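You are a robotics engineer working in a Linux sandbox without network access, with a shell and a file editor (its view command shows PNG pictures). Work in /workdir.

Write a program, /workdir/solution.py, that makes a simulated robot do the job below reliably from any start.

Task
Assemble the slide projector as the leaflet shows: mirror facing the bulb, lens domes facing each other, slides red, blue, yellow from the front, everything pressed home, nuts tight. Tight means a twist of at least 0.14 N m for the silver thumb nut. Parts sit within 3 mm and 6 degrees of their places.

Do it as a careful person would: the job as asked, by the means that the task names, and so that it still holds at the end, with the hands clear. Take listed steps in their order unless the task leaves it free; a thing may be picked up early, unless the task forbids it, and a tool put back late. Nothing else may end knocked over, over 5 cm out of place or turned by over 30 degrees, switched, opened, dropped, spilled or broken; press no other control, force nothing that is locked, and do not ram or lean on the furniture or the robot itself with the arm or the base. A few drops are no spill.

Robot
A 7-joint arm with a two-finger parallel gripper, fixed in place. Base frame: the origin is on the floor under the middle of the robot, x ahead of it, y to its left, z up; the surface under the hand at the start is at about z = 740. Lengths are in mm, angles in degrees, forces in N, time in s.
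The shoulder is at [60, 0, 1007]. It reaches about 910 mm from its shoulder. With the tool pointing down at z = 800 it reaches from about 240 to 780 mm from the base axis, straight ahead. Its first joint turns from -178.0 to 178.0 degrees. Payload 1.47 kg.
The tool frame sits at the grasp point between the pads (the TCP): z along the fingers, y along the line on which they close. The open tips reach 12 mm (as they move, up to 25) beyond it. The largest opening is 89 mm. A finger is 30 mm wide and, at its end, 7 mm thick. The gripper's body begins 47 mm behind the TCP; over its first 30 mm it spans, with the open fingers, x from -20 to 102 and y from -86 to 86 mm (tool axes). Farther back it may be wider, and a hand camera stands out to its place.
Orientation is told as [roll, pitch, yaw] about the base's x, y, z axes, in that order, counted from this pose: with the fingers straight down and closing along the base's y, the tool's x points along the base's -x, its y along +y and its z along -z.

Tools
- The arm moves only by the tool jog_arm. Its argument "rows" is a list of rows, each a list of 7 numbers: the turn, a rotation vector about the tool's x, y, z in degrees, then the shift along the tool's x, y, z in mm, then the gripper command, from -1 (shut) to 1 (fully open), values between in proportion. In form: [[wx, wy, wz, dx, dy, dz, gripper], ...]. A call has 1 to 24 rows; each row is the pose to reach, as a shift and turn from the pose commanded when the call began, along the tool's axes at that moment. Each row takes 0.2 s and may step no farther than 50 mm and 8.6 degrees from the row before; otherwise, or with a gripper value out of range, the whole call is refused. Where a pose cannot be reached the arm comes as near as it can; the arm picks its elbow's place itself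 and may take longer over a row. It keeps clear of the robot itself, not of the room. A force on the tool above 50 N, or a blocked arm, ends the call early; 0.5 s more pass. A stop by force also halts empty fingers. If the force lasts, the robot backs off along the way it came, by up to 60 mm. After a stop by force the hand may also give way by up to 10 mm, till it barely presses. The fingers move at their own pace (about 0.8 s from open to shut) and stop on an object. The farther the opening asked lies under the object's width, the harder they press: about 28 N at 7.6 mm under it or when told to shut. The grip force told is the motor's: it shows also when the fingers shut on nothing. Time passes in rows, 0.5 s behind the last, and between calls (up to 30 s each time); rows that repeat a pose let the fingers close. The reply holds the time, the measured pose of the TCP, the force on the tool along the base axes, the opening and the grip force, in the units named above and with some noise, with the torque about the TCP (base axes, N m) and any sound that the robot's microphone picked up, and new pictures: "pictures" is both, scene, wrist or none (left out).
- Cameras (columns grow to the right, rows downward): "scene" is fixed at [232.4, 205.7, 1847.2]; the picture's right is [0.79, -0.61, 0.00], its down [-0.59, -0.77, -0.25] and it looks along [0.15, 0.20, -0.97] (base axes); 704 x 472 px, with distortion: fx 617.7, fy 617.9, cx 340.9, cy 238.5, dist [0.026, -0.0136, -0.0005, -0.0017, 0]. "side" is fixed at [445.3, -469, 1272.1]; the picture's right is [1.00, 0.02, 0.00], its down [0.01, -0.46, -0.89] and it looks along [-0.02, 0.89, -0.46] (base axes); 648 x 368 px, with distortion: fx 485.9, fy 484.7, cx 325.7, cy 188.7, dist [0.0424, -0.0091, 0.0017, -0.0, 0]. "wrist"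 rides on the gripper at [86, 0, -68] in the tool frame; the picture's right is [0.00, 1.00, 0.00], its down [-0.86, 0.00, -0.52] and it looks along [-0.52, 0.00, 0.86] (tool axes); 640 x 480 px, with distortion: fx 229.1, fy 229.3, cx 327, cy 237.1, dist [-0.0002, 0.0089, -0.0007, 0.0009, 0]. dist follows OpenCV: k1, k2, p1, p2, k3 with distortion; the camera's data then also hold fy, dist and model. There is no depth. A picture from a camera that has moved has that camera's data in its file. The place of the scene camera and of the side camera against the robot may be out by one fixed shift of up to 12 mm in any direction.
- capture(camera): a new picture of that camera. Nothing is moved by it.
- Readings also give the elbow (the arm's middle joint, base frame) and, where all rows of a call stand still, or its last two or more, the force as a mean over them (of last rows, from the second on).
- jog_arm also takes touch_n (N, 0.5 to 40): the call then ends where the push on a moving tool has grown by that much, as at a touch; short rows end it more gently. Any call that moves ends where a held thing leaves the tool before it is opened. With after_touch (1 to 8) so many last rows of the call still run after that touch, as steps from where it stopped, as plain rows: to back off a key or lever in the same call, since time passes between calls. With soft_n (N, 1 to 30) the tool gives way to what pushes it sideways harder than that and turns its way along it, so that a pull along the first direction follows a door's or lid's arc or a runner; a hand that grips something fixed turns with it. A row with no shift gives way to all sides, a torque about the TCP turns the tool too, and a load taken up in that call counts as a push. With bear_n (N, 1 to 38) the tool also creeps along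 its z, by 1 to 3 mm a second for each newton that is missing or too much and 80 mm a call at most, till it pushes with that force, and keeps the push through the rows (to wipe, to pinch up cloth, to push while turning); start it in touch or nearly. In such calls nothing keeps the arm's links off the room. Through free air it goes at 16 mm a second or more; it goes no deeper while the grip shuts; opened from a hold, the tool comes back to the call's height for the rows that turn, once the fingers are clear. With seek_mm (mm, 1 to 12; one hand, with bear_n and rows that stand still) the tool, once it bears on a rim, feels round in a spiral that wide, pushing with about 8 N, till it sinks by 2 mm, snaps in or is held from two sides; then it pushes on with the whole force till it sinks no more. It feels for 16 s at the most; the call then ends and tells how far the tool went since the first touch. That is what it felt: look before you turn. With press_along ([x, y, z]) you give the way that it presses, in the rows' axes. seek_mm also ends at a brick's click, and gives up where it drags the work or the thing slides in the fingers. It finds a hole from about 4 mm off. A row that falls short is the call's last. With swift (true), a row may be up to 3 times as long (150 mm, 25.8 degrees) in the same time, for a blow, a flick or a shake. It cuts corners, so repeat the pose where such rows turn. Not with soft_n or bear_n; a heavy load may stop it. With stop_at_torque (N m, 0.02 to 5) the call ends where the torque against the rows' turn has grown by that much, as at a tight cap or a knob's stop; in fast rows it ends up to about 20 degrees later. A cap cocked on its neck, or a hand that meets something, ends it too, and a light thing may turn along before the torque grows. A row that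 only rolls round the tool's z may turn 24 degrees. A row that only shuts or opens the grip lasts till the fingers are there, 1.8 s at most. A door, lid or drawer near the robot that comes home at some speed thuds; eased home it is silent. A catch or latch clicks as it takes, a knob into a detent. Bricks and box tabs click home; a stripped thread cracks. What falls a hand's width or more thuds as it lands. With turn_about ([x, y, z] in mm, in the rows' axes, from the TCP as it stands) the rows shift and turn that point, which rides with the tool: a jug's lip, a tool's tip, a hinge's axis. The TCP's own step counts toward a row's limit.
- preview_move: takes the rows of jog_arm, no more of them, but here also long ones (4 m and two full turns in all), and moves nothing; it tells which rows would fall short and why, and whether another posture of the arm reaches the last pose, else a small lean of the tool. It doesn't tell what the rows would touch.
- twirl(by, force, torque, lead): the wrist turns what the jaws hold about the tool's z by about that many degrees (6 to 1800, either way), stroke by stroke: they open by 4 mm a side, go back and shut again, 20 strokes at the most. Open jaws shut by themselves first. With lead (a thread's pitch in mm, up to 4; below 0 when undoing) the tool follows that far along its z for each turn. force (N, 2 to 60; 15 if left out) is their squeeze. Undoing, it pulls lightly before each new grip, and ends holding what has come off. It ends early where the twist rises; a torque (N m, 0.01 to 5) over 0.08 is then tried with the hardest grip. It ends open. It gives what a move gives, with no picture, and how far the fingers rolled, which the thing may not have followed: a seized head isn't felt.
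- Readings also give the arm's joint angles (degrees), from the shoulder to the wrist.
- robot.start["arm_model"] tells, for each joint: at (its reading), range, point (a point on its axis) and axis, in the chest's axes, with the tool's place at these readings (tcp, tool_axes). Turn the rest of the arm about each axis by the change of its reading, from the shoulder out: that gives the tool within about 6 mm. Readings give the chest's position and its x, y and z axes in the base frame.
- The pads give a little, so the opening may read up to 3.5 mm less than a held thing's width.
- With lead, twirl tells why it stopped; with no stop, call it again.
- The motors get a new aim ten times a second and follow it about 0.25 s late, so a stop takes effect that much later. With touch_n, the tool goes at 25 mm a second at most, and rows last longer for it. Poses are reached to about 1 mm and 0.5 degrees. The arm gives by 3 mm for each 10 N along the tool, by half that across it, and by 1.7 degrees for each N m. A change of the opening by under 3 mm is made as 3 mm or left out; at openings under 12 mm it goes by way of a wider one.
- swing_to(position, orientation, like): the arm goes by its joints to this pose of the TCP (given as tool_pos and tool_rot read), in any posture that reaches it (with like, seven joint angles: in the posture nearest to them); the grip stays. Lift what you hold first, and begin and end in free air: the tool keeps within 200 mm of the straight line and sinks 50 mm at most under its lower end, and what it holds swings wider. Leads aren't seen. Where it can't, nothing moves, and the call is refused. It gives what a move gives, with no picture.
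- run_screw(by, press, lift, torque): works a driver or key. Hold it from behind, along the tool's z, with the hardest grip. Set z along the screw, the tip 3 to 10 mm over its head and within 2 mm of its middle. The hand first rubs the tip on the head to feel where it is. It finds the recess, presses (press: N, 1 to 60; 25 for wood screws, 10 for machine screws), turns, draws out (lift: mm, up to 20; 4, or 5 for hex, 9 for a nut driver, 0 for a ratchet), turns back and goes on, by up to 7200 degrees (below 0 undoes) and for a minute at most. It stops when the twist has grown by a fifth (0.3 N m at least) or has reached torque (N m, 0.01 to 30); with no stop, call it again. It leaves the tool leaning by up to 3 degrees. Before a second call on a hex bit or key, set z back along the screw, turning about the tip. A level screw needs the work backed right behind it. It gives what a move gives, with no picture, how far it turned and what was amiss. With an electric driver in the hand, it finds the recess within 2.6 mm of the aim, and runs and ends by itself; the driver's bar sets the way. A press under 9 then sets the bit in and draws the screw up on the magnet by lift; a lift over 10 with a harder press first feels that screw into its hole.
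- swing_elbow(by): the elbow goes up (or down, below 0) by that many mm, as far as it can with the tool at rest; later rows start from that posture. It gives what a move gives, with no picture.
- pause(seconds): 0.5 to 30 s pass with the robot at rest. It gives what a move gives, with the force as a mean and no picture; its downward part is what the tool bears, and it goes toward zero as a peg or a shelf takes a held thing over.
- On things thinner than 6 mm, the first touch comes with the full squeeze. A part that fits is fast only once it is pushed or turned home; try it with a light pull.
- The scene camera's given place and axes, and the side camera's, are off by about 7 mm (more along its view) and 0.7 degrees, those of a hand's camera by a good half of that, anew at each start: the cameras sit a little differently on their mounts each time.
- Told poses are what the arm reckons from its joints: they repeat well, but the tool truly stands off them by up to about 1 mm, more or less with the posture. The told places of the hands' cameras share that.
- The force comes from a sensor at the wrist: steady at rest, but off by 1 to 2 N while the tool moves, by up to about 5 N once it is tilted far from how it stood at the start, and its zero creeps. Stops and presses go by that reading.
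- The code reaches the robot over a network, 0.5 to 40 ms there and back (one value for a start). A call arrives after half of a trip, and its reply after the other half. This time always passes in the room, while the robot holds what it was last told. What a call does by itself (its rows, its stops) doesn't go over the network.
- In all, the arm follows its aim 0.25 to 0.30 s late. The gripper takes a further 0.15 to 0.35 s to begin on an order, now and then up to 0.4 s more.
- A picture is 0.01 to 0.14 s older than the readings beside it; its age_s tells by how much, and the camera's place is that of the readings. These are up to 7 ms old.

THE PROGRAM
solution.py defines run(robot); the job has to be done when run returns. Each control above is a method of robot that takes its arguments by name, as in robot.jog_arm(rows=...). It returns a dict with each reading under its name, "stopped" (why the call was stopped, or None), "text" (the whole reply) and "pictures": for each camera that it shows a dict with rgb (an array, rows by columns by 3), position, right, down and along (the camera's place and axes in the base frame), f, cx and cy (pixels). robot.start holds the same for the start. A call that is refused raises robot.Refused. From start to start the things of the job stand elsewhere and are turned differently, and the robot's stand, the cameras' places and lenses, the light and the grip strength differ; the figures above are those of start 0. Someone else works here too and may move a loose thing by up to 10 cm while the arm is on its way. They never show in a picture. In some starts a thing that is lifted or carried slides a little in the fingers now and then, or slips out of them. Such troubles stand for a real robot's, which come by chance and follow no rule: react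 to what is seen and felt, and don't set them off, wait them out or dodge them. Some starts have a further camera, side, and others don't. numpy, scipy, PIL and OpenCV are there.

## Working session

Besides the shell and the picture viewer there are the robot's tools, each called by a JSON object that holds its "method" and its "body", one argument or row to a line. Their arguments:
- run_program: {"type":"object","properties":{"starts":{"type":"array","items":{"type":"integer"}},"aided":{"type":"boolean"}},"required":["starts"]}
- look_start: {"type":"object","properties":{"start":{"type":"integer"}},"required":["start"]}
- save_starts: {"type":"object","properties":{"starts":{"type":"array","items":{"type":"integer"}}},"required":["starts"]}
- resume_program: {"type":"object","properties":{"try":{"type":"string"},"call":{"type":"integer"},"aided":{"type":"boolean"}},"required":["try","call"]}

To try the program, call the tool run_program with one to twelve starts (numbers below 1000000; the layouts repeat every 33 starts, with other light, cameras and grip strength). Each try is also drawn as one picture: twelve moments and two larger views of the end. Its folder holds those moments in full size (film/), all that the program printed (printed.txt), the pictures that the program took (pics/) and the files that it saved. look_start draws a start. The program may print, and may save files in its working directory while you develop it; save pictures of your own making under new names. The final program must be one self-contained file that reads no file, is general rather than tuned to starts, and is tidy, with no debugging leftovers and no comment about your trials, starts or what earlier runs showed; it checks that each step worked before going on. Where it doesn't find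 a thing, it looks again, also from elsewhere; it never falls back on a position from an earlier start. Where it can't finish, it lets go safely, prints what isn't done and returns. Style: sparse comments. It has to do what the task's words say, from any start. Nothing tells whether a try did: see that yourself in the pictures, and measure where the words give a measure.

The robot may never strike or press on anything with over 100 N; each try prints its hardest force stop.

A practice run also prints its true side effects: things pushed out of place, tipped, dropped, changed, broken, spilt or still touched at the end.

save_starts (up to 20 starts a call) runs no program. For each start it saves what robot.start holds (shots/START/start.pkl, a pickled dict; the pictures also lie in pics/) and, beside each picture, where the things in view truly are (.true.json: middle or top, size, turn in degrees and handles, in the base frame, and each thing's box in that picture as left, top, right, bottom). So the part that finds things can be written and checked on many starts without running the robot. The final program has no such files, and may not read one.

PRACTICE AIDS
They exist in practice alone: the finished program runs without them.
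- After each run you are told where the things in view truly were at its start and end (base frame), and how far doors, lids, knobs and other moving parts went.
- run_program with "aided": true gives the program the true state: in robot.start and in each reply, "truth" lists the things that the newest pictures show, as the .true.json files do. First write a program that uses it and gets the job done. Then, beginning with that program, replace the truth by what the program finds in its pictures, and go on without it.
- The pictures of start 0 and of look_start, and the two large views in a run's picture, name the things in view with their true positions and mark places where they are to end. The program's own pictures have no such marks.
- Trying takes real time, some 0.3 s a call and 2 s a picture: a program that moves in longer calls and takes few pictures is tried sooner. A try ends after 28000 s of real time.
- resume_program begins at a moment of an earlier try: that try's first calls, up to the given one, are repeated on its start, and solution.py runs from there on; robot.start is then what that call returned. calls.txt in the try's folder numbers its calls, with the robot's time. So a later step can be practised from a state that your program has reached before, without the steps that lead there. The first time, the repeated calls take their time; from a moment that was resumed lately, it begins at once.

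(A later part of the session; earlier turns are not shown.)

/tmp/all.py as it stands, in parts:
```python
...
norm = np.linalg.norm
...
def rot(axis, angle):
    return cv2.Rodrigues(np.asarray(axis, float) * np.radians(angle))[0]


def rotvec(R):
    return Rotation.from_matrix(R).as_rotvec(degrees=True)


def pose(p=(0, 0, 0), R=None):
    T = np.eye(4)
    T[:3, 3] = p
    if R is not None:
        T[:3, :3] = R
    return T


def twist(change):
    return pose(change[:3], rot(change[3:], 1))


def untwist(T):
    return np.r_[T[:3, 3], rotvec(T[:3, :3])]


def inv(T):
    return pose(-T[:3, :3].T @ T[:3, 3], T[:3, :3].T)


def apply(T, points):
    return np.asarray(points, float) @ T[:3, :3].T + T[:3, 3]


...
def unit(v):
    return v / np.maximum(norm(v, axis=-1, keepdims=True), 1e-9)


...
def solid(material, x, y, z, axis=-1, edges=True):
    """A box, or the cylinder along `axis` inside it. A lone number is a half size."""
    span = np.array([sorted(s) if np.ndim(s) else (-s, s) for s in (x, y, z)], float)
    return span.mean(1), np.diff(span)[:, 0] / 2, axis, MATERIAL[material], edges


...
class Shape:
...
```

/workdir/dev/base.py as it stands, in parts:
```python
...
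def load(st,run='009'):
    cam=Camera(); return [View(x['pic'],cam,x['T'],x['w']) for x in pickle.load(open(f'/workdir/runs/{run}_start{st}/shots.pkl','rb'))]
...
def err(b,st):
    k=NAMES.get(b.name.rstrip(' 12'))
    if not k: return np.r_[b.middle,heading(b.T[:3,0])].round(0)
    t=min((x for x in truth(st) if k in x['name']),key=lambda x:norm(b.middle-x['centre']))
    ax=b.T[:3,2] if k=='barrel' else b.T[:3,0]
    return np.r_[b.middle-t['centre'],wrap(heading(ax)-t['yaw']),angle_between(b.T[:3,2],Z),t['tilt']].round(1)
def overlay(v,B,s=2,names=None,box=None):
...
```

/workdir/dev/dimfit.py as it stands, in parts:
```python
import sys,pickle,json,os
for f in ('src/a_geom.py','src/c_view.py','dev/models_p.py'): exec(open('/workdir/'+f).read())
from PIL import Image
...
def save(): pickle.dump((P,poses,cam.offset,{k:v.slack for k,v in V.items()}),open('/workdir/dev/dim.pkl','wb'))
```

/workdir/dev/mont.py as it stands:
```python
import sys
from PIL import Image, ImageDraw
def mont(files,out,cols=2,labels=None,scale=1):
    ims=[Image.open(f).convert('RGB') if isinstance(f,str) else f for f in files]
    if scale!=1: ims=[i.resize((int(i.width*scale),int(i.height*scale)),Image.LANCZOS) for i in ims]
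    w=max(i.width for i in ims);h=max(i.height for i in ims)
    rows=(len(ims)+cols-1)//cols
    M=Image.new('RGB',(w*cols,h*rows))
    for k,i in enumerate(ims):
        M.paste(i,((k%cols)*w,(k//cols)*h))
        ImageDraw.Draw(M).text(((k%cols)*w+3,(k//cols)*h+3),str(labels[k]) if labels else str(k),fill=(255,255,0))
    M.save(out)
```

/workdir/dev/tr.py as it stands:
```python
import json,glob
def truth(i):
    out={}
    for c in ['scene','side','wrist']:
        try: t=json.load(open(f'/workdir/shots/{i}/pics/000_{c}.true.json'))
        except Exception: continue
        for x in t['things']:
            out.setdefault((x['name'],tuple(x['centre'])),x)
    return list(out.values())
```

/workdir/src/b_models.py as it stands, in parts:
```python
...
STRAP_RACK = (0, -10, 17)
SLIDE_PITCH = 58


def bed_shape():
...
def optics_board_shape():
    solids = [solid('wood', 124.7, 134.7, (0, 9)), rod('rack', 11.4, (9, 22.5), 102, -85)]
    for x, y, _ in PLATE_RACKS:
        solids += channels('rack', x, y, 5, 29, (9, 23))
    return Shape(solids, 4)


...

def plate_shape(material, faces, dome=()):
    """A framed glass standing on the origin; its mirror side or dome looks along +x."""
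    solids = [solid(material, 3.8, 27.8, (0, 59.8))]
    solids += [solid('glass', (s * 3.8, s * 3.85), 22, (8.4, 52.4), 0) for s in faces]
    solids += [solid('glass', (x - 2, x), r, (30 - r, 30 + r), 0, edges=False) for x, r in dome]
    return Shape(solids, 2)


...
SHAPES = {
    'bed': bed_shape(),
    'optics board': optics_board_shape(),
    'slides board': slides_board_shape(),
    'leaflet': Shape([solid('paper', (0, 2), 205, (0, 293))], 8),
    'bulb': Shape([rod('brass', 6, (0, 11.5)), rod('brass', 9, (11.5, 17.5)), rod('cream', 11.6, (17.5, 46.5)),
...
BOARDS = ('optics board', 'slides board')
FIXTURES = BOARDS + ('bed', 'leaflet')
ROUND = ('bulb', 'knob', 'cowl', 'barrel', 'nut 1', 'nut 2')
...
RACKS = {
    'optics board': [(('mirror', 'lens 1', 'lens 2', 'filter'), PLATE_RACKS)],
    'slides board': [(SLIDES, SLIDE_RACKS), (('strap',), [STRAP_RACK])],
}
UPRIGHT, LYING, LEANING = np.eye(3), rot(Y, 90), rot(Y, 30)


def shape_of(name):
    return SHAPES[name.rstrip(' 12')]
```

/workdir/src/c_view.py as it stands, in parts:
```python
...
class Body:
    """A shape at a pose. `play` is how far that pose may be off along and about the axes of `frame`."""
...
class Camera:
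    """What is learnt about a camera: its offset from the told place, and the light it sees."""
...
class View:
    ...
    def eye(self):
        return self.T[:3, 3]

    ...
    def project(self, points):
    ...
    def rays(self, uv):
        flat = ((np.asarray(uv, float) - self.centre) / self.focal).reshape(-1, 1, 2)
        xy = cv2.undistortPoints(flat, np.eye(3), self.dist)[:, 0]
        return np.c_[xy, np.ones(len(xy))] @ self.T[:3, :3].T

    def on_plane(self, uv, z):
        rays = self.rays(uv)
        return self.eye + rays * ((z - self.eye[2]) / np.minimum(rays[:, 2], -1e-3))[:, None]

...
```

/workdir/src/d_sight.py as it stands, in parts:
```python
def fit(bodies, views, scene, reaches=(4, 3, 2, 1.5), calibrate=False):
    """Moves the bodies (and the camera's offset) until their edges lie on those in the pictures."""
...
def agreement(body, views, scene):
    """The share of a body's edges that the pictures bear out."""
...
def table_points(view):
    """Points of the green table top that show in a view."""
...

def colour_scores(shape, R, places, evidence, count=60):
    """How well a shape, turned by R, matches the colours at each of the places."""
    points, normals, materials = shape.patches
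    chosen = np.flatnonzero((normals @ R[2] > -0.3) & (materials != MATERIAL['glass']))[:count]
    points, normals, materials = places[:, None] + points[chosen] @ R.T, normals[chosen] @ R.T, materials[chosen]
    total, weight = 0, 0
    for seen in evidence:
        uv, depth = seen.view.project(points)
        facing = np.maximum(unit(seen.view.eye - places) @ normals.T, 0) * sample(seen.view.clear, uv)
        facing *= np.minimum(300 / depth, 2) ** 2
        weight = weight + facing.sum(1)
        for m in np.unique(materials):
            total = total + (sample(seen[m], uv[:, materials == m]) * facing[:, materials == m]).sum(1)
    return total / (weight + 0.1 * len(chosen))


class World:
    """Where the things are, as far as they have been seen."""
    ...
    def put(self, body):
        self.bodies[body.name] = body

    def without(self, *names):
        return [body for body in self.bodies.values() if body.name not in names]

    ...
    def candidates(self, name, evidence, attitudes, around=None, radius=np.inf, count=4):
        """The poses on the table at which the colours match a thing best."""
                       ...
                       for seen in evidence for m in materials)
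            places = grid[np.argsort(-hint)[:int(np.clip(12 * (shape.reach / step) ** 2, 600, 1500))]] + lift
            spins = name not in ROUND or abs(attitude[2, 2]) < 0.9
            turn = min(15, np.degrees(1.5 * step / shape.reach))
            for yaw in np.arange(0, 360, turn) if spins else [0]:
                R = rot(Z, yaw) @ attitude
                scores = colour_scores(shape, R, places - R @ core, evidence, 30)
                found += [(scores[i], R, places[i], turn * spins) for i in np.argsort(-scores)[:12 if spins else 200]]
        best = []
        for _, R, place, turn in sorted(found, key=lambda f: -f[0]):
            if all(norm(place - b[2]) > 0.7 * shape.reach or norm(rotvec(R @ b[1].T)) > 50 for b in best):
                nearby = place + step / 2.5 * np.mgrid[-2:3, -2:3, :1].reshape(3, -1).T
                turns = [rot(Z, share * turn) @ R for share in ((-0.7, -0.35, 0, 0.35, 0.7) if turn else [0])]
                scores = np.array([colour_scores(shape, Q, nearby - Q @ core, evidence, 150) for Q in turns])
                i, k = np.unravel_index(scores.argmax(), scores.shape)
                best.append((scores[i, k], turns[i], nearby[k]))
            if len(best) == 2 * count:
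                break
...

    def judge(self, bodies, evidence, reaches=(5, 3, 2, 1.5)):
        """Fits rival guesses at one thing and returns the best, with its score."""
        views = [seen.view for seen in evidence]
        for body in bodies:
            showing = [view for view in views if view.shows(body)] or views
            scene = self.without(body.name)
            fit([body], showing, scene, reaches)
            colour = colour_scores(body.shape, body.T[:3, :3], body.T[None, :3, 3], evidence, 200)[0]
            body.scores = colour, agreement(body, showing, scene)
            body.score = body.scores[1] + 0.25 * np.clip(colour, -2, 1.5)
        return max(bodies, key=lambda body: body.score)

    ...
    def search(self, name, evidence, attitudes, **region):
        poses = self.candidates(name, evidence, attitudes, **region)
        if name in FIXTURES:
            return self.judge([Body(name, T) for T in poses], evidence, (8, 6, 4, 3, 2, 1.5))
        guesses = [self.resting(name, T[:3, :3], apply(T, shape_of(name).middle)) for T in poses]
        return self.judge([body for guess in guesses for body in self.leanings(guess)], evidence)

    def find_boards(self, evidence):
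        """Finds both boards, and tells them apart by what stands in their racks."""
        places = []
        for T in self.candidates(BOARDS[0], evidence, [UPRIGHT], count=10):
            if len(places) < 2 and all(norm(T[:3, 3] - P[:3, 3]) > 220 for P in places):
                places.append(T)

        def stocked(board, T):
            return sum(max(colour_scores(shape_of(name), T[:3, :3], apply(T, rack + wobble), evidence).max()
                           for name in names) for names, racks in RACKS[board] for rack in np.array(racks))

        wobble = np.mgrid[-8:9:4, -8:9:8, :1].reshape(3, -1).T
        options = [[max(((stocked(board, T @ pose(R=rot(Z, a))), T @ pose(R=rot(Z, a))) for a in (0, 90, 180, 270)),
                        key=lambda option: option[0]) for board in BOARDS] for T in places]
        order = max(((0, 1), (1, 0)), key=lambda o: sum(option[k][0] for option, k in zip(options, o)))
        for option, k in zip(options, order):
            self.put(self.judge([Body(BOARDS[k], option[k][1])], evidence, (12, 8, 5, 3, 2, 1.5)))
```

View /tmp/m.png

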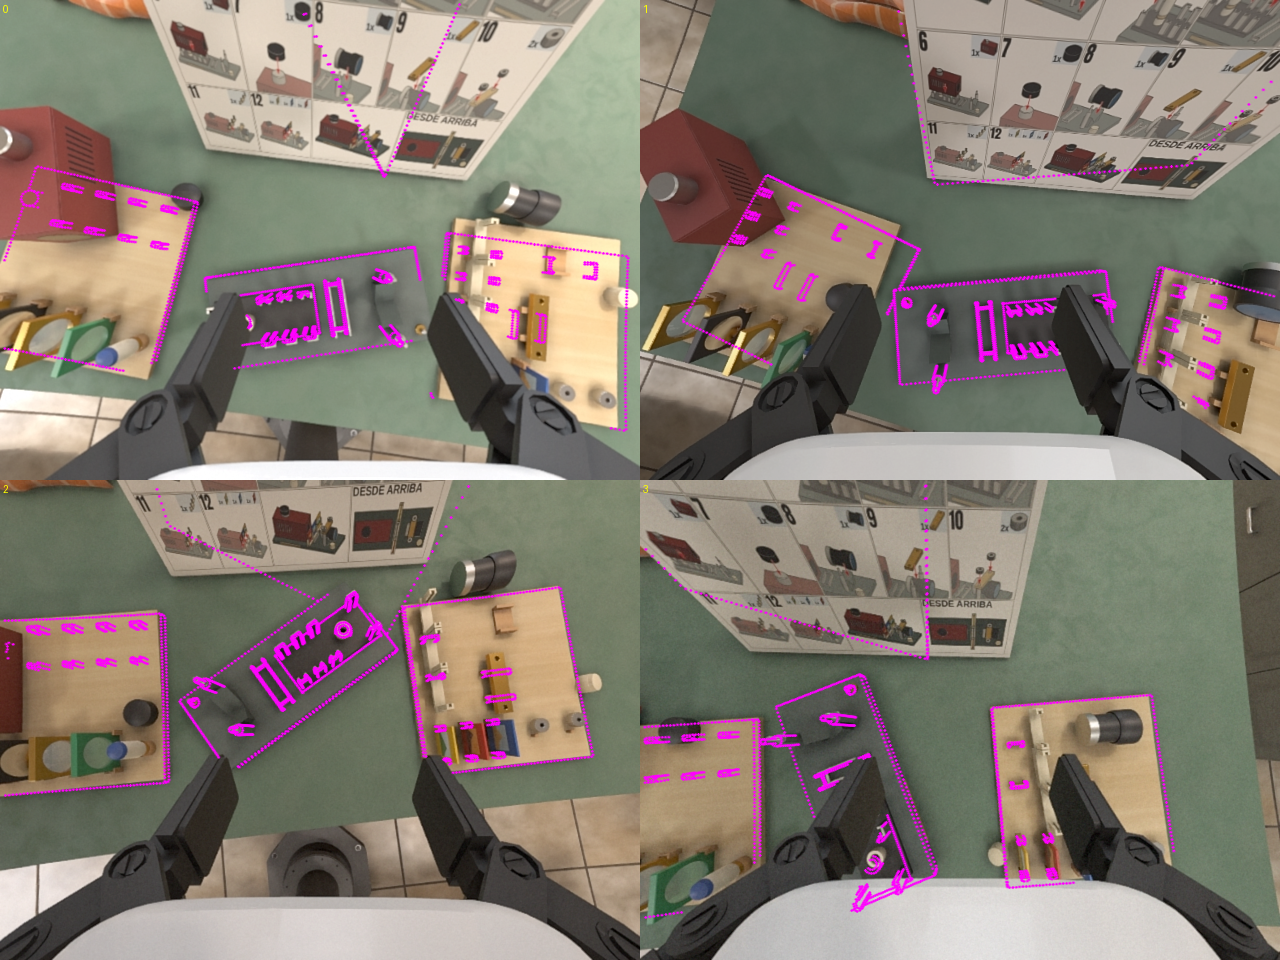

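```bash
cd /workdir && python3 - <<'E'
s=open('src/d_sight.py').read()
s=s.replace('''def colour_scores(shape, R, places, evidence, count=60):
    """How well a shape, turned by R, matches the colours at each of the places."""''','''def colour_scores(shape, R, places, evidence, count=60, mean=False):
    """How much of the pictures a shape, turned by R, explains at each of the places."""''')
s=s.replace("facing *= np.minimum(300 / depth, 2) ** 2","facing *= np.minimum(300 / depth, 2.5) ** 2")
s=s.replace("return total / (weight + 0.1 * len(chosen))","return total / (weight + 0.1 * len(chosen) if mean else len(chosen))")
s=s.replace("evidence, 200)[0]","evidence, 200, mean=True)[0]")
a=s.index("        best = []\n"); b=s.index("    def judge")
s=s[:a]+'''        picked, best = [], []
        for _, R, place, turn in sorted(found, key=lambda f: -f[0]):
            if len(best) < 3 * count and all(norm(place - p) > 0.5 * shape.reach or norm(rotvec(R @ Q.T)) > 40
                                             for Q, p in picked):
                picked.append((R, place))
                for share in (0.7, 0.7, 0.35, 0.18):
                    nearby = place + share * step * np.mgrid[-1:2, -1:2, :1].reshape(3, -1).T
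                    turns = [rot(Z, a) @ R for a in {-share * turn, 0, share * turn}]
                    scores = np.array([colour_scores(shape, Q, nearby - Q @ core, evidence, 200) for Q in turns])
                    i, k = np.unravel_index(scores.argmax(), scores.shape)
                    R, place = turns[i], nearby[k]
                best.append((scores[i, k], pose(place - R @ core, R)))
        distinct = []
        for _, T in sorted(best, key=lambda b: -b[0]):
            if all(norm(untwist(inv(T) @ other) / (step, step, step, 15, 15, 15)) > 1 for other in distinct):
                distinct.append(T)
        return distinct[:count]

'''+s[b:]
a=s.index("    def find_boards")
s=s[:a]+'''    def find_boards(self, views):
        """Finds both boards, and tells them apart by what stands in their racks."""
        for name in BOARDS:
            evidence = self.evidence(views, name)
            T = self.candidates('board', evidence, [UPRIGHT], count=2)[0]
            guesses = [Body(name, T @ pose(R=rot(Z, a)), shape=SHAPES['board']) for a in (0, 90)]
            self.put(self.judge(guesses, evidence, (12, 8, 5, 3, 2, 1.5)))
        evidence, wobble = self.evidence(views), np.mgrid[-8:9:4, -8:9:8, :1].reshape(3, -1).T

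        def stock(board, T):
            return sum(max(colour_scores(shape_of(name), T[:3, :3], apply(T, rack + wobble), evidence, mean=True).max()
                           for name in names) for names, racks in RACKS[board] for rack in np.array(racks))

        turns = [[board.T @ pose(R=rot(Z, a)) for a in (0, 90, 180, 270)] for board in self.boards]
        scores = np.array([[[stock(name, T) for T in poses] for name in BOARDS] for poses in turns])
        order = max(((0, 1), (1, 0)), key=lambda o: scores[(0, 1), o].max(1).sum())
        for i, k in enumerate(order):
            self.put(Body(BOARDS[k], turns[i][scores[i, k].argmax()]))
        self.dbg=scores

    def find_racked(self, evidence):
        """Shares out the racks among the plates, slides and strap that stand in them."""
        for board in self.boards:
            for names, racks in RACKS[board.name]:
                poses = [board.T @ pose(rack) for rack in racks]
                scores = np.array([[colour_scores(shape_of(name), T[:3, :3], T[None, :3, 3], evidence, 200, True)[0]
                                    for T in poses] for name in names])
                order = max(itertools.permutations(range(len(names))), key=lambda o: scores[range(len(o)), o].sum())
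                for name, k in zip(names, order):
                    self.put(Body(name, poses[k], RACKED))


'''
open('src/d_sight.py','w').write(s)
s=open('src/c_view.py').read()
s=s.replace("LOOSE =","RACKED = (2, 2, 0.3, 1, 1, 2)\nLOOSE =")
open('src/c_view.py','w').write(s)
s=open('src/b_models.py').read()
s=s.replace("    'optics board': optics","    'board': Shape([BOARD], 4),\n    'optics board': optics").replace("[solid('wood', 124.7, 134.7, (0, 9)), ","[BOARD, ").replace("SLIDE_PITCH = 58\n","SLIDE_PITCH = 58\nBOARD = solid('wood', 124.7, 134.7, (0, 9))\n")
s=s.replace("FIXTURES = BOARDS + ('bed', 'leaflet')","FIXTURES = BOARDS + ('board', 'bed', 'leaflet')")
open('src/b_models.py','w').write(s)
E
cat > /tmp/v.py <<'E'
exec(open('/workdir/dev/base.py').read())
ims=[]
for st in (21,13,35,9):
    V=load(st); W=World(); t=time.time()
    W.table=cv2.convexHull(np.float32(np.concatenate([table_points(v) for v in V[1:4]])[:,:2]))[:,0]
    W.find_boards(V); ev=W.evidence(V); t1=time.time()
    W.put(W.search('bed',ev,[UPRIGHT])); t2=time.time()
    W.put(W.search('leaflet',ev,[LEANING])); t3=time.time()
    W.find_racked(ev)
    fit(W.without('leaflet'),V,W.without(),(6,4,3,2,2,1.5),True)
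    print(st,np.array([t1-t,t2-t1,t3-t2,time.time()-t3]),W.dbg.reshape(-1).round(1),untwist(V[0].camera.offset))
    print('  ',[(b.name,round(agreement(b,V,W.without()),2)) for b in W.without()], err(W['bed'],st))
    ims.append(overlay(V[2],W.without(),1))
mont(ims,'/tmp/m.png',2)
E
python3 /tmp/v.py
```

```text
21 [4.58 1.67 1.4  0.86] [-4.1 -5.3 -5.5 -2.5 -3.3 -2.7 -4.7  3.5  3.6 -3.6 -0.1 -1.1 -1.  -4.6 -2.2 -1.4] [-4.68 -0.8   3.85  0.45  0.38  0.  ]
   [('optics board', np.float64(0.5)), ('slides board', np.float64(0.33)), ('bed', np.float64(0.4)), ('leaflet', np.float64(0.05)), ('mirror', np.float64(0.74)), ('lens 1', np.float64(0.71)), ('lens 2', np.float64(0.63)), ('filter', np.float64(0.79)), ('red slide', np.float64(0.17)), ('blue slide', np.float64(0.26)), ('yellow slide', np.float64(0.12)), ('strap', np.float64(0.42))] [-0.5 -1.1 -0.   0.   0.   0. ]
13 [5.58 2.25 2.09 1.15] [ 5.4 -2.9 -3.6  1.4 -1.  -4.3 -6.8  3.1  0.4 -3.9 -3.6 -2.9  4.8 -2.  -2.  -2.9] [ 0.9  -0.12 -0.69 -0.27 -0.01 -0.19]
   [('optics board', np.float64(0.58)), ('slides board', np.float64(0.59)), ('bed', np.float64(0.54)), ('leaflet', np.float64(0.56)), ('mirror', np.float64(0.69)), ('lens 1', np.float64(0.69)), ('lens 2', np.float64(0.6)), ('filter', np.float64(0.56)), ('red slide', np.float64(0.48)), ('blue slide', np.float64(0.54)), ('yellow slide', np.float64(0.67)), ('strap', np.float64(0.61))] [-0.8  0.6 -0.2  0.5  0.   0. ]
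35 [5.79 2.59 2.03 1.34] [-1.1 -5.9 -5.  -5.3  5.9 -3.8 -2.9 -4.7  3.9 -2.4 -5.1  1.6 -0.6 -3.8 -6.5  2.3] [ 1.51  4.84  1.3   0.06  0.1  -0.07]
   [('optics board', np.float64(0.61)), ('slides board', np.float64(0.6)), ('bed', np.float64(0.53)), ('leaflet', np.float64(0.05)), ('mirror', np.float64(0.65)), ('lens 1', np.float64(0.48)), ('lens 2', np.float64(0.58)), ('filter', np.float64(0.75)), ('red slide', np.float64(0.67)), ('blue slide', np.float64(0.59)), ('yellow slide', np.float64(0.6)), ('strap', np.float64(0.61))] [ 0.1 -0.5 -0.3 -0.4  0.   0. ]
9 [6.36 2.11 1.99 1.2 ] [-1.7 -5.6 -3.9 -4.5  4.5 -4.6 -1.9 -4.   4.2 -2.1 -2.3 -0.1 -1.2 -3.7 -6.   1.6] [ 1.57  3.33 -5.21 -0.36 -0.09 -0.  ]
   [('optics board', np.float64(0.54)), ('slides board', np.float64(0.6)), ('bed', np.float64(0.51)), ('leaflet', np.float64(0.06)), ('mirror', np.float64(0.71)), ('lens 1', np.float64(0.74)), ('lens 2', np.float64(0.63)), ('filter', np.float64(0.55)), ('red slide', np.float64(0.6)), ('blue slide', np.float64(0.67)), ('yellow slide', np.float64(0.52)), ('strap', np.float64(0.59))] [ 0.4  0.4 -0.4  0.1  0.   0. ]
```

View /tmp/m.png

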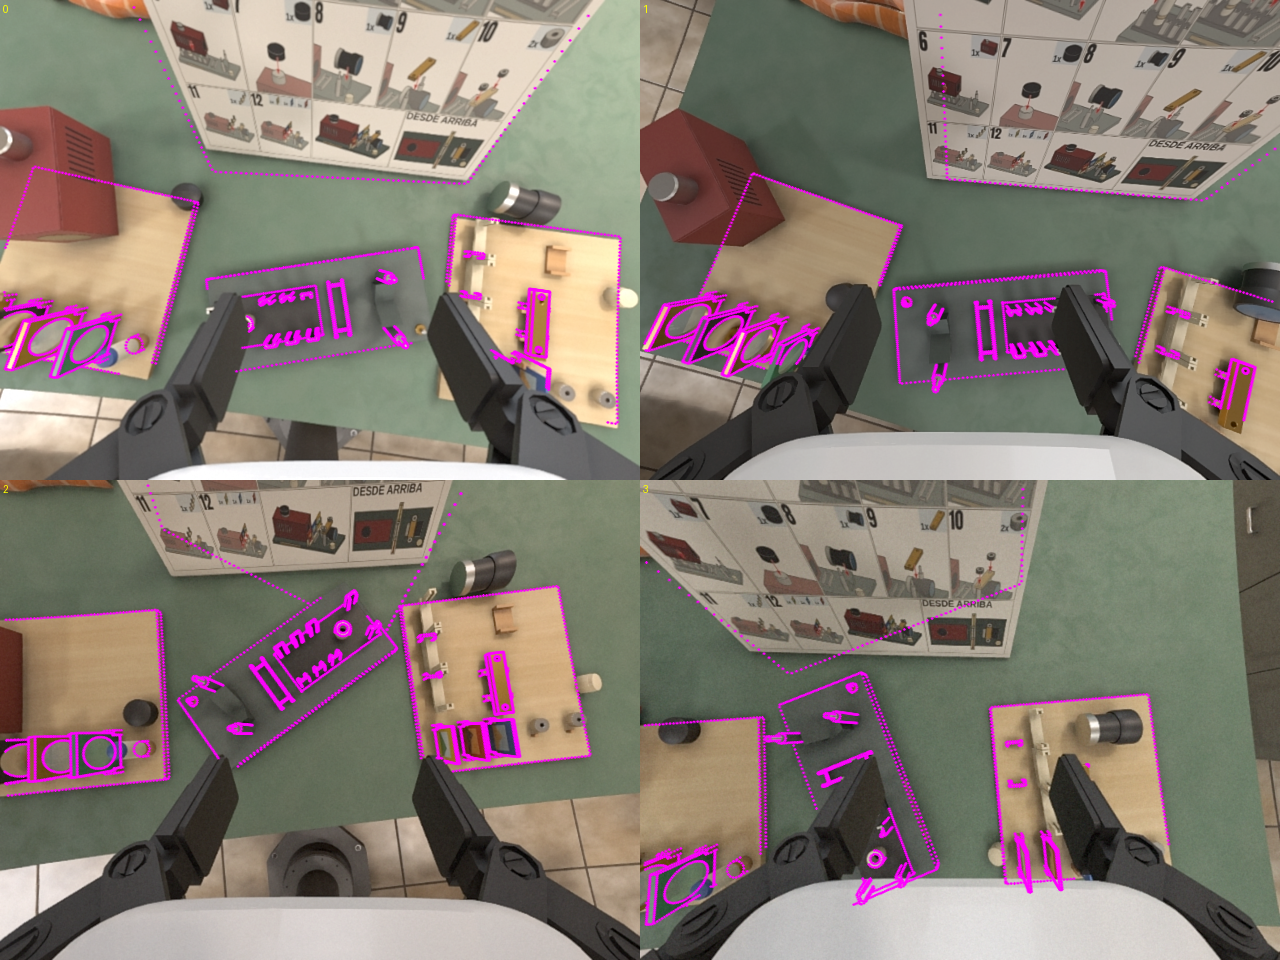

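```bash
cd /workdir && cat > /tmp/v.py <<'E'
exec(open('/workdir/dev/base.py').read())
ims=[]
for st,k,box in ((21,1,(40,0,280,260)),(13,3,(420,80,640,340)),(9,0,(0,120,280,400)),(9,4,(380,100,640,400))):
    V=load(st); ims.append(Image.fromarray(V[k].rgb).crop(box).resize((400,400),Image.LANCZOS))
for st in (9,0,13,6):
    p=pickle.load(open(f'shots/{st}/start.pkl','rb'))['pictures']; v=View(p['side'] if 'side' in p else p['scene'],Camera())
    u=v.project(np.array([700,600,860.]))[0]; ims.append(Image.fromarray(v.rgb).crop((u[0]-140,u[1]-140,u[0]+140,u[1]+140)).resize((400,400),Image.LANCZOS))
mont(ims,'/tmp/m.png',4)
E
python3 /tmp/v.py
```

```text
(no output)
```

View /tmp/m.png

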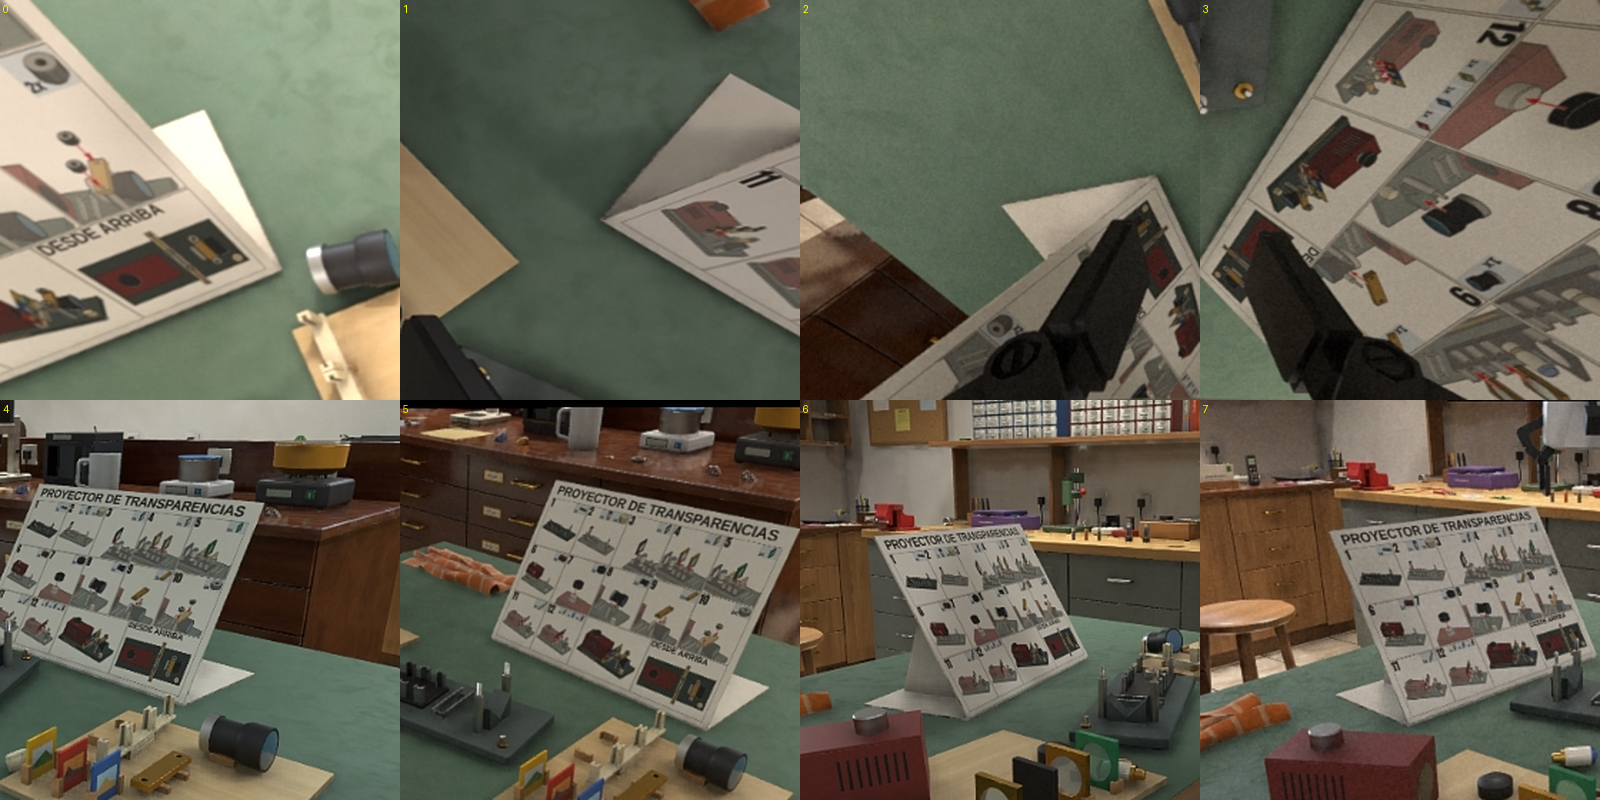

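```bash
cd /workdir && cat > /tmp/v.py <<'E'
exec(open('/workdir/dev/base.py').read())
V=load(21); V[0].camera.offset=twist(np.array([-4.68,-0.8,3.85,0.45,0.38,0.]))
a=V[2].on_plane([[207,148],[465,180]],741); b=V[1].on_plane([[208.6,176.2],[163,71.5]],741)
print(a,norm(a[0]-a[1]),b,norm(b[0]-b[1]))
y=unit(a[0]-a[1]); x=np.cross(y,Z); T=pose(a.mean(0),np.c_[x,y,Z])
for v,uv,s in ((V[2],[132,0],1),(V[2],[590,0],-1)):
    r=v.rays([uv])[0]@T[:3,:3]; e=apply(inv(T),v.eye); t=(s*norm(a[0]-a[1])/2-e[1])/r[1]; p=e+t*r; print(p,np.degrees(np.arctan2(p[0],p[2])))
p=pickle.load(open('shots/21/start.pkl','rb'))['pictures']; v=View(p['scene'],Camera())
im=cv2.resize(v.rgb,None,fx=2,fy=2)
for L in (0,290,310):
  for s in (-1,1):
    u=v.project(apply(T,[L*np.sin(np.radians(30)),s*norm(a[0]-a[1])/2,L*np.cos(np.radians(30))]))[0]; cv2.circle(im,np.int32(u*2),3,(255,0,255),-1)
c=v.project(apply(T,[70,0,130]))[0]*2
Image.fromarray(im).crop((c[0]-300,c[1]-250,c[0]+300,c[1]+250)).save('/tmp/m.png')
E
python3 /tmp/v.py
```

```text
[[371.26 726.05 741.  ]
 [671.56 430.3  741.  ]] 421.4898990391288 [[668.4  430.65 741.  ]
 [804.69 567.14 741.  ]] 192.8863606824664
[ 67.67 210.74 155.79] 23.479363548671767
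[ 111.23 -210.74  163.94] 34.15520906088677
```

View /tmp/m.png

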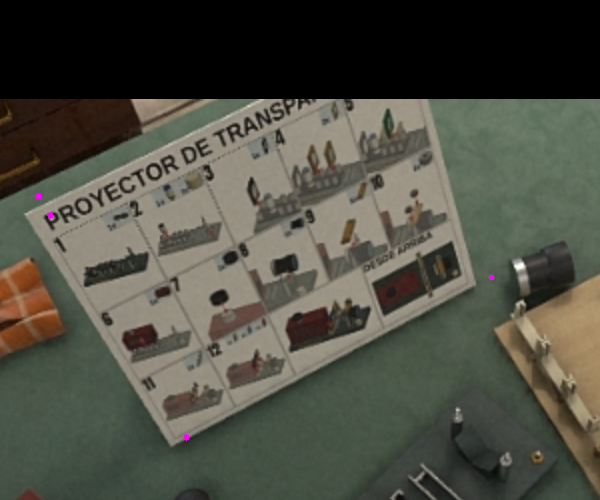

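```bash
cd /workdir && python3 - <<'E'
s=open('src/b_models.py').read()
s=s.replace("Shape([solid('paper', (0, 2), 205, (0, 293))], 8)","leaflet_shape()")
s=s.replace('''def plate_shape(''','''def leaflet_shape():
    sheet = [solid('paper', (0.577 * z, 0.577 * z + 7), 210, (z, z + 11), edges=False) for z in range(2, 270, 11)]
    return Shape([solid('paper', (0, 190), 210, (0, 2))] + sheet, 8)


def plate_shape(''')
s=s.replace("UPRIGHT, LYING, LEANING = np.eye(3), rot(Y, 90), rot(Y, 30)","UPRIGHT, LYING = np.eye(3), rot(Y, 90)")
s=s.replace('''def shape_of''','''ATTITUDES = {'bulb': [UPRIGHT, LYING], 'barrel': [LYING]}


def shape_of''').replace("rot(Y, 90)\n\n\nATT","rot(Y, 90)\nATT")
open('src/b_models.py','w').write(s)
s=open('src/d_sight.py').read()
s=s.replace('''            self.put(Body(BOARDS[k], turns[i][scores[i, k].argmax()]))
        self.dbg=scores
''','''            self.put(Body(BOARDS[k], turns[i][scores[i, k].argmax()]))
        fit(self.boards, views, self.without(), (12, 8, 5, 3))
''')
open('src/d_sight.py','w').write(s)
E
cat > dev/off.py <<'E'
exec(open('/workdir/dev/base.py').read())
for st in map(int,sys.argv[1:]):
    V=load(st); W=World(); t=time.time()
    W.table=cv2.convexHull(np.float32(np.concatenate([table_points(v) for v in V[1:4]])[:,:2]))[:,0]
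    W.find_boards(V); ev=W.evidence(V)
    W.put(W.search('bed',ev,[UPRIGHT]))
    W.put(W.search('leaflet',ev,[UPRIGHT]))
    fit(W.without('leaflet'),V,W.without(),(6,4,3,2),True)
    W.find_racked(ev)
    fit(W.without('leaflet'),V,W.without(),(4,3,2,1.5),True)
    t1=time.time()
    for n in ('house','barrel','carrier','cowl','bulb','knob','nut 1','nut 2'):
        W.put(W.search(n,W.evidence(V,n),ATTITUDES.get(n,[UPRIGHT])))
    o=[f'{st} t={t1-t:.0f}+{time.time()-t1:.0f} {untwist(V[0].camera.offset)}']
    for b in W.without():
        e=err(b,st); a=agreement(b,V,W.without())
        bad=a<0.45 or (len(e)>4 and norm(e[:3])>(3.5 if 'lens' in b.name else 2.5) and b.name!='nut 2')
        if bad or b.name in('nut 1','nut 2','knob'): o.append(f"   {b.name} a={a:.2f} {np.array(getattr(b,'scores',[0]))[0]:.1f} {e}")
    print('\n'.join(o),flush=True)
    pickle.dump(({b.name:b.T for b in W.without()},W.table,V[0].camera.offset),open(f'/tmp/w{st}.pkl','wb'))
    mont([overlay(v,W.without(),1) for v in V[1:4]],f'/tmp/o{st}.png',3)
E
export OMP_NUM_THREADS=1 OPENBLAS_NUM_THREADS=1; (python3 dev/off.py 21 13 35 9 20 > /tmp/1.txt 2>&1 &  python3 dev/off.py 6 11 19 26 30 > /tmp/2.txt 2>&1; wait); cat /tmp/1.txt /tmp/2.txt
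```

```text
21 t=13+18 [-5.41 -1.88  3.84  0.44  0.34 -0.03]
   leaflet a=0.09 1.4 [611. 648. 879.  27.]
   carrier a=0.21 1.9 [-114.   343.3   -9.2  -89.6    1.6    0. ]
   bulb a=0.14 0.8 [ 283.   208.1  -31.4 -101.9   91.8    0. ]
   knob a=0.32 1.0 [-334.3  560.7   -5.5   35.     5.3    0. ]
   nut 1 a=0.13 0.7 [-96.7 813.4  -8.1  45.3   0.6   0. ]
   nut 2 a=0.21 0.4 [-130.5  853.7  -10.4   45.3    0.8    0. ]
13 t=12+17 [ 0.9  -0.07 -0.74 -0.27 -0.01 -0.21]
   knob a=0.67 0.6 [ 1.3 -0.2 -3.6 97.   1.2  0. ]
   nut 1 a=0.65 0.7 [ 35.2 -37.5  -0.2  46.6   0.3   0. ]
   nut 2 a=0.28 -0.3 [ 31.4 -30.7   0.   47.    0.1   0. ]
35 t=12+16 [ 1.54  4.99  1.41  0.07  0.1  -0.09]
   leaflet a=0.30 1.2 [779. 630. 878.  41.]
   knob a=0.71 2.2 [ -1.8   0.3   0.2 158.2  22.3  23. ]
   nut 1 a=0.34 0.4 [-393.9  871.6   -8.8  -62.     0.7    0. ]
   nut 2 a=0.31 0.3 [-372.3  881.5   -8.7  -62.     0.6    0. ]
9 t=12+17 [ 1.43  3.67 -5.23 -0.35 -0.09 -0.12]
   leaflet a=0.10 1.8 [554. 700. 879.  52.]
   carrier a=0.24 1.7 [-36.3 308.6 -16.  -99.1   3.1   0. ]
   bulb a=0.15 1.0 [611.7  25.4 -30.3  78.2  85.    0. ]
   knob a=0.26 1.1 [240.2 207.1  -3.8 141.    4.1  29. ]
   nut 1 a=0.25 1.2 [ 58.1 392.3 -12.7  49.9  18.9   0. ]
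   nut 2 a=0.27 0.7 [ 87.4 358.2 -10.7  35.8  21.    0. ]
20 t=11+17 [ 4.03 -1.16 -4.68  0.4  -0.05 -0.26]
   optics board a=0.07 0.0 [177. 637. 752. 120.]
   leaflet a=0.10 1.4 [664. 606. 879.  45.]
   mirror a=0.04 0.0 [210.2  45.2  -0.1 165.4   0.1   0. ]
   lens 1 a=0.21 0.0 [145.3 130.3  -0.1 166.5   0.2   0. ]
   lens 2 a=0.00 0.0 [120.4 172.4  -0.1 165.7   0.1   0. ]
   filter a=0.04 0.0 [163.3  72.3  -0.1 166.7   0.1   0. ]
   knob a=0.59 2.1 [ -1.5   1.4   0.7 -31.5  36.5  35. ]
   nut 1 a=0.70 0.2 [ -0.7   0.3  -0.6 -45.8   0.8   0. ]
   nut 2 a=0.63 0.2 [ 26.8 -49.   -0.7 -48.2   1.3   0. ]
6 t=13+18 [ 0.85  1.99 -6.02 -0.54  0.34 -0.31]
   leaflet a=0.04 1.9 [ 605.  461.  878. -141.]
   mirror a=0.00 0.0 [ 0.5  0.2 -0.1  0.5  0.   0. ]
   lens 1 a=0.38 0.0 [ 0.8 -0.7 -0.1  0.3  0.   0. ]
   filter a=0.42 0.0 [ 0.7  0.4 -0.2  0.4  0.4  0. ]
   blue slide a=0.45 0.0 [-0.2  0.8  0.   0.7  0.1  0. ]
   knob a=0.79 1.7 [   0.6    0.1   -0.8 -148.2    2.2    0. ]
   nut 1 a=0.02 0.1 [-321.3  318.7   -9.    45.     0.     0. ]
   nut 2 a=0.12 -0.0 [307.5 591.3  -6.1  45.1   2.9   0. ]
11 t=12+15 [ 0.66  0.16  2.73 -0.09  0.37  0.01]
   leaflet a=0.08 1.5 [637. 772. 878.  59.]
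   carrier a=0.22 1.9 [ 18.8 258.7  -8.4  91.7   5.7   0. ]
   knob a=0.27 1.3 [  2.  302.8  -8.    3.9   8.4   0. ]
   nut 1 a=0.25 1.3 [101.9 380.1  -3.2  45.5   5.9   0. ]
   nut 2 a=0.21 1.4 [-55.4 526.2  -6.8  43.7   7.8   0. ]
19 t=12+18 [ 3.43  1.13 -2.04 -0.32  0.36  0.05]
   leaflet a=0.02 1.7 [ 725.  411.  879. -104.]
   red slide a=0.00 0.0 [ 1.   2.4 -0.1  0.1  0.1  0. ]
   blue slide a=0.31 0.0 [-0.3  1.9 -0.   0.2  0.1  0. ]
   barrel a=0.41 1.0 [  1.3   0.9  -1.3   0.4  88.4 150. ]
   carrier a=0.16 1.2 [-509.5  655.    -5.2 -179.6   14.3    0. ]
   bulb a=0.25 0.8 [ 278.4  157.2  -10.3 -141.    90.6   90. ]
   knob a=0.26 1.1 [-240.   461.7   -6.5 -111.1   19.3    0. ]
   nut 1 a=0.22 0.3 [-390.   413.2   -1.6   48.     1.4    0. ]
   nut 2 a=0.15 0.1 [276.7 487.6  -9.1  44.8   2.1   0. ]
26 t=13+17 [ 2.39 -3.51 -1.97  0.1   0.02  0.25]
   leaflet a=0.03 1.8 [694. 551. 878. -42.]
   carrier a=0.20 2.0 [-35.4 304.3  -7.9 -99.4   2.7   0. ]
   bulb a=0.15 1.2 [393.8 136.2  -9.5  85.2  94.9  91. ]
   knob a=0.18 2.2 [ 95.9 688.1  -3.1  97.7   6.5   0. ]
   nut 1 a=0.27 0.7 [-397.7  415.5    3.4   45.6   43.7    0. ]
   nut 2 a=0.15 0.8 [ 60.7 495.8  -5.4  44.7   2.7   0. ]
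30 t=12+17 [-1.    3.29  5.83  0.04 -0.29  0.22]
   optics board a=0.18 0.0 [573. 576. 751.  49.]
   bed a=0.43 1.0 [-0.7 -0.4 -0.1 -0.1  0.1  0. ]
   leaflet a=0.08 1.7 [ 655.  469.  878. -130.]
   mirror a=0.06 0.0 [585.9  28.8  -0.2  84.2   0.    0. ]
   lens 1 a=0.16 0.0 [476.3 -14.7  -0.2  80.9   2.    0. ]
   lens 2 a=0.01 0.0 [575.4  98.2  -0.2  82.7   0.    0. ]
   filter a=0.06 0.0 [468.8  49.9  -0.2  84.1   0.5   0. ]
   house a=0.63 2.2 [-2.8 -0.1 -2.1  0.4  5.2  5. ]
   cowl a=0.77 0.8 [ -7.3  -0.1  -7.7 -56.7   1.6   0. ]
   bulb a=0.08 1.9 [-6.1 97.9  3.  83.4 91.2 90. ]
   knob a=0.76 2.2 [  -1.7    0.5   -1.2 -156.5    2.2    0. ]
   nut 1 a=0.56 0.8 [-1.3  0.5 -0.1 48.3  2.2  0. ]
   nut 2 a=0.16 0.8 [-37.  580.    2.7  43.1   1.8   0. ]
```

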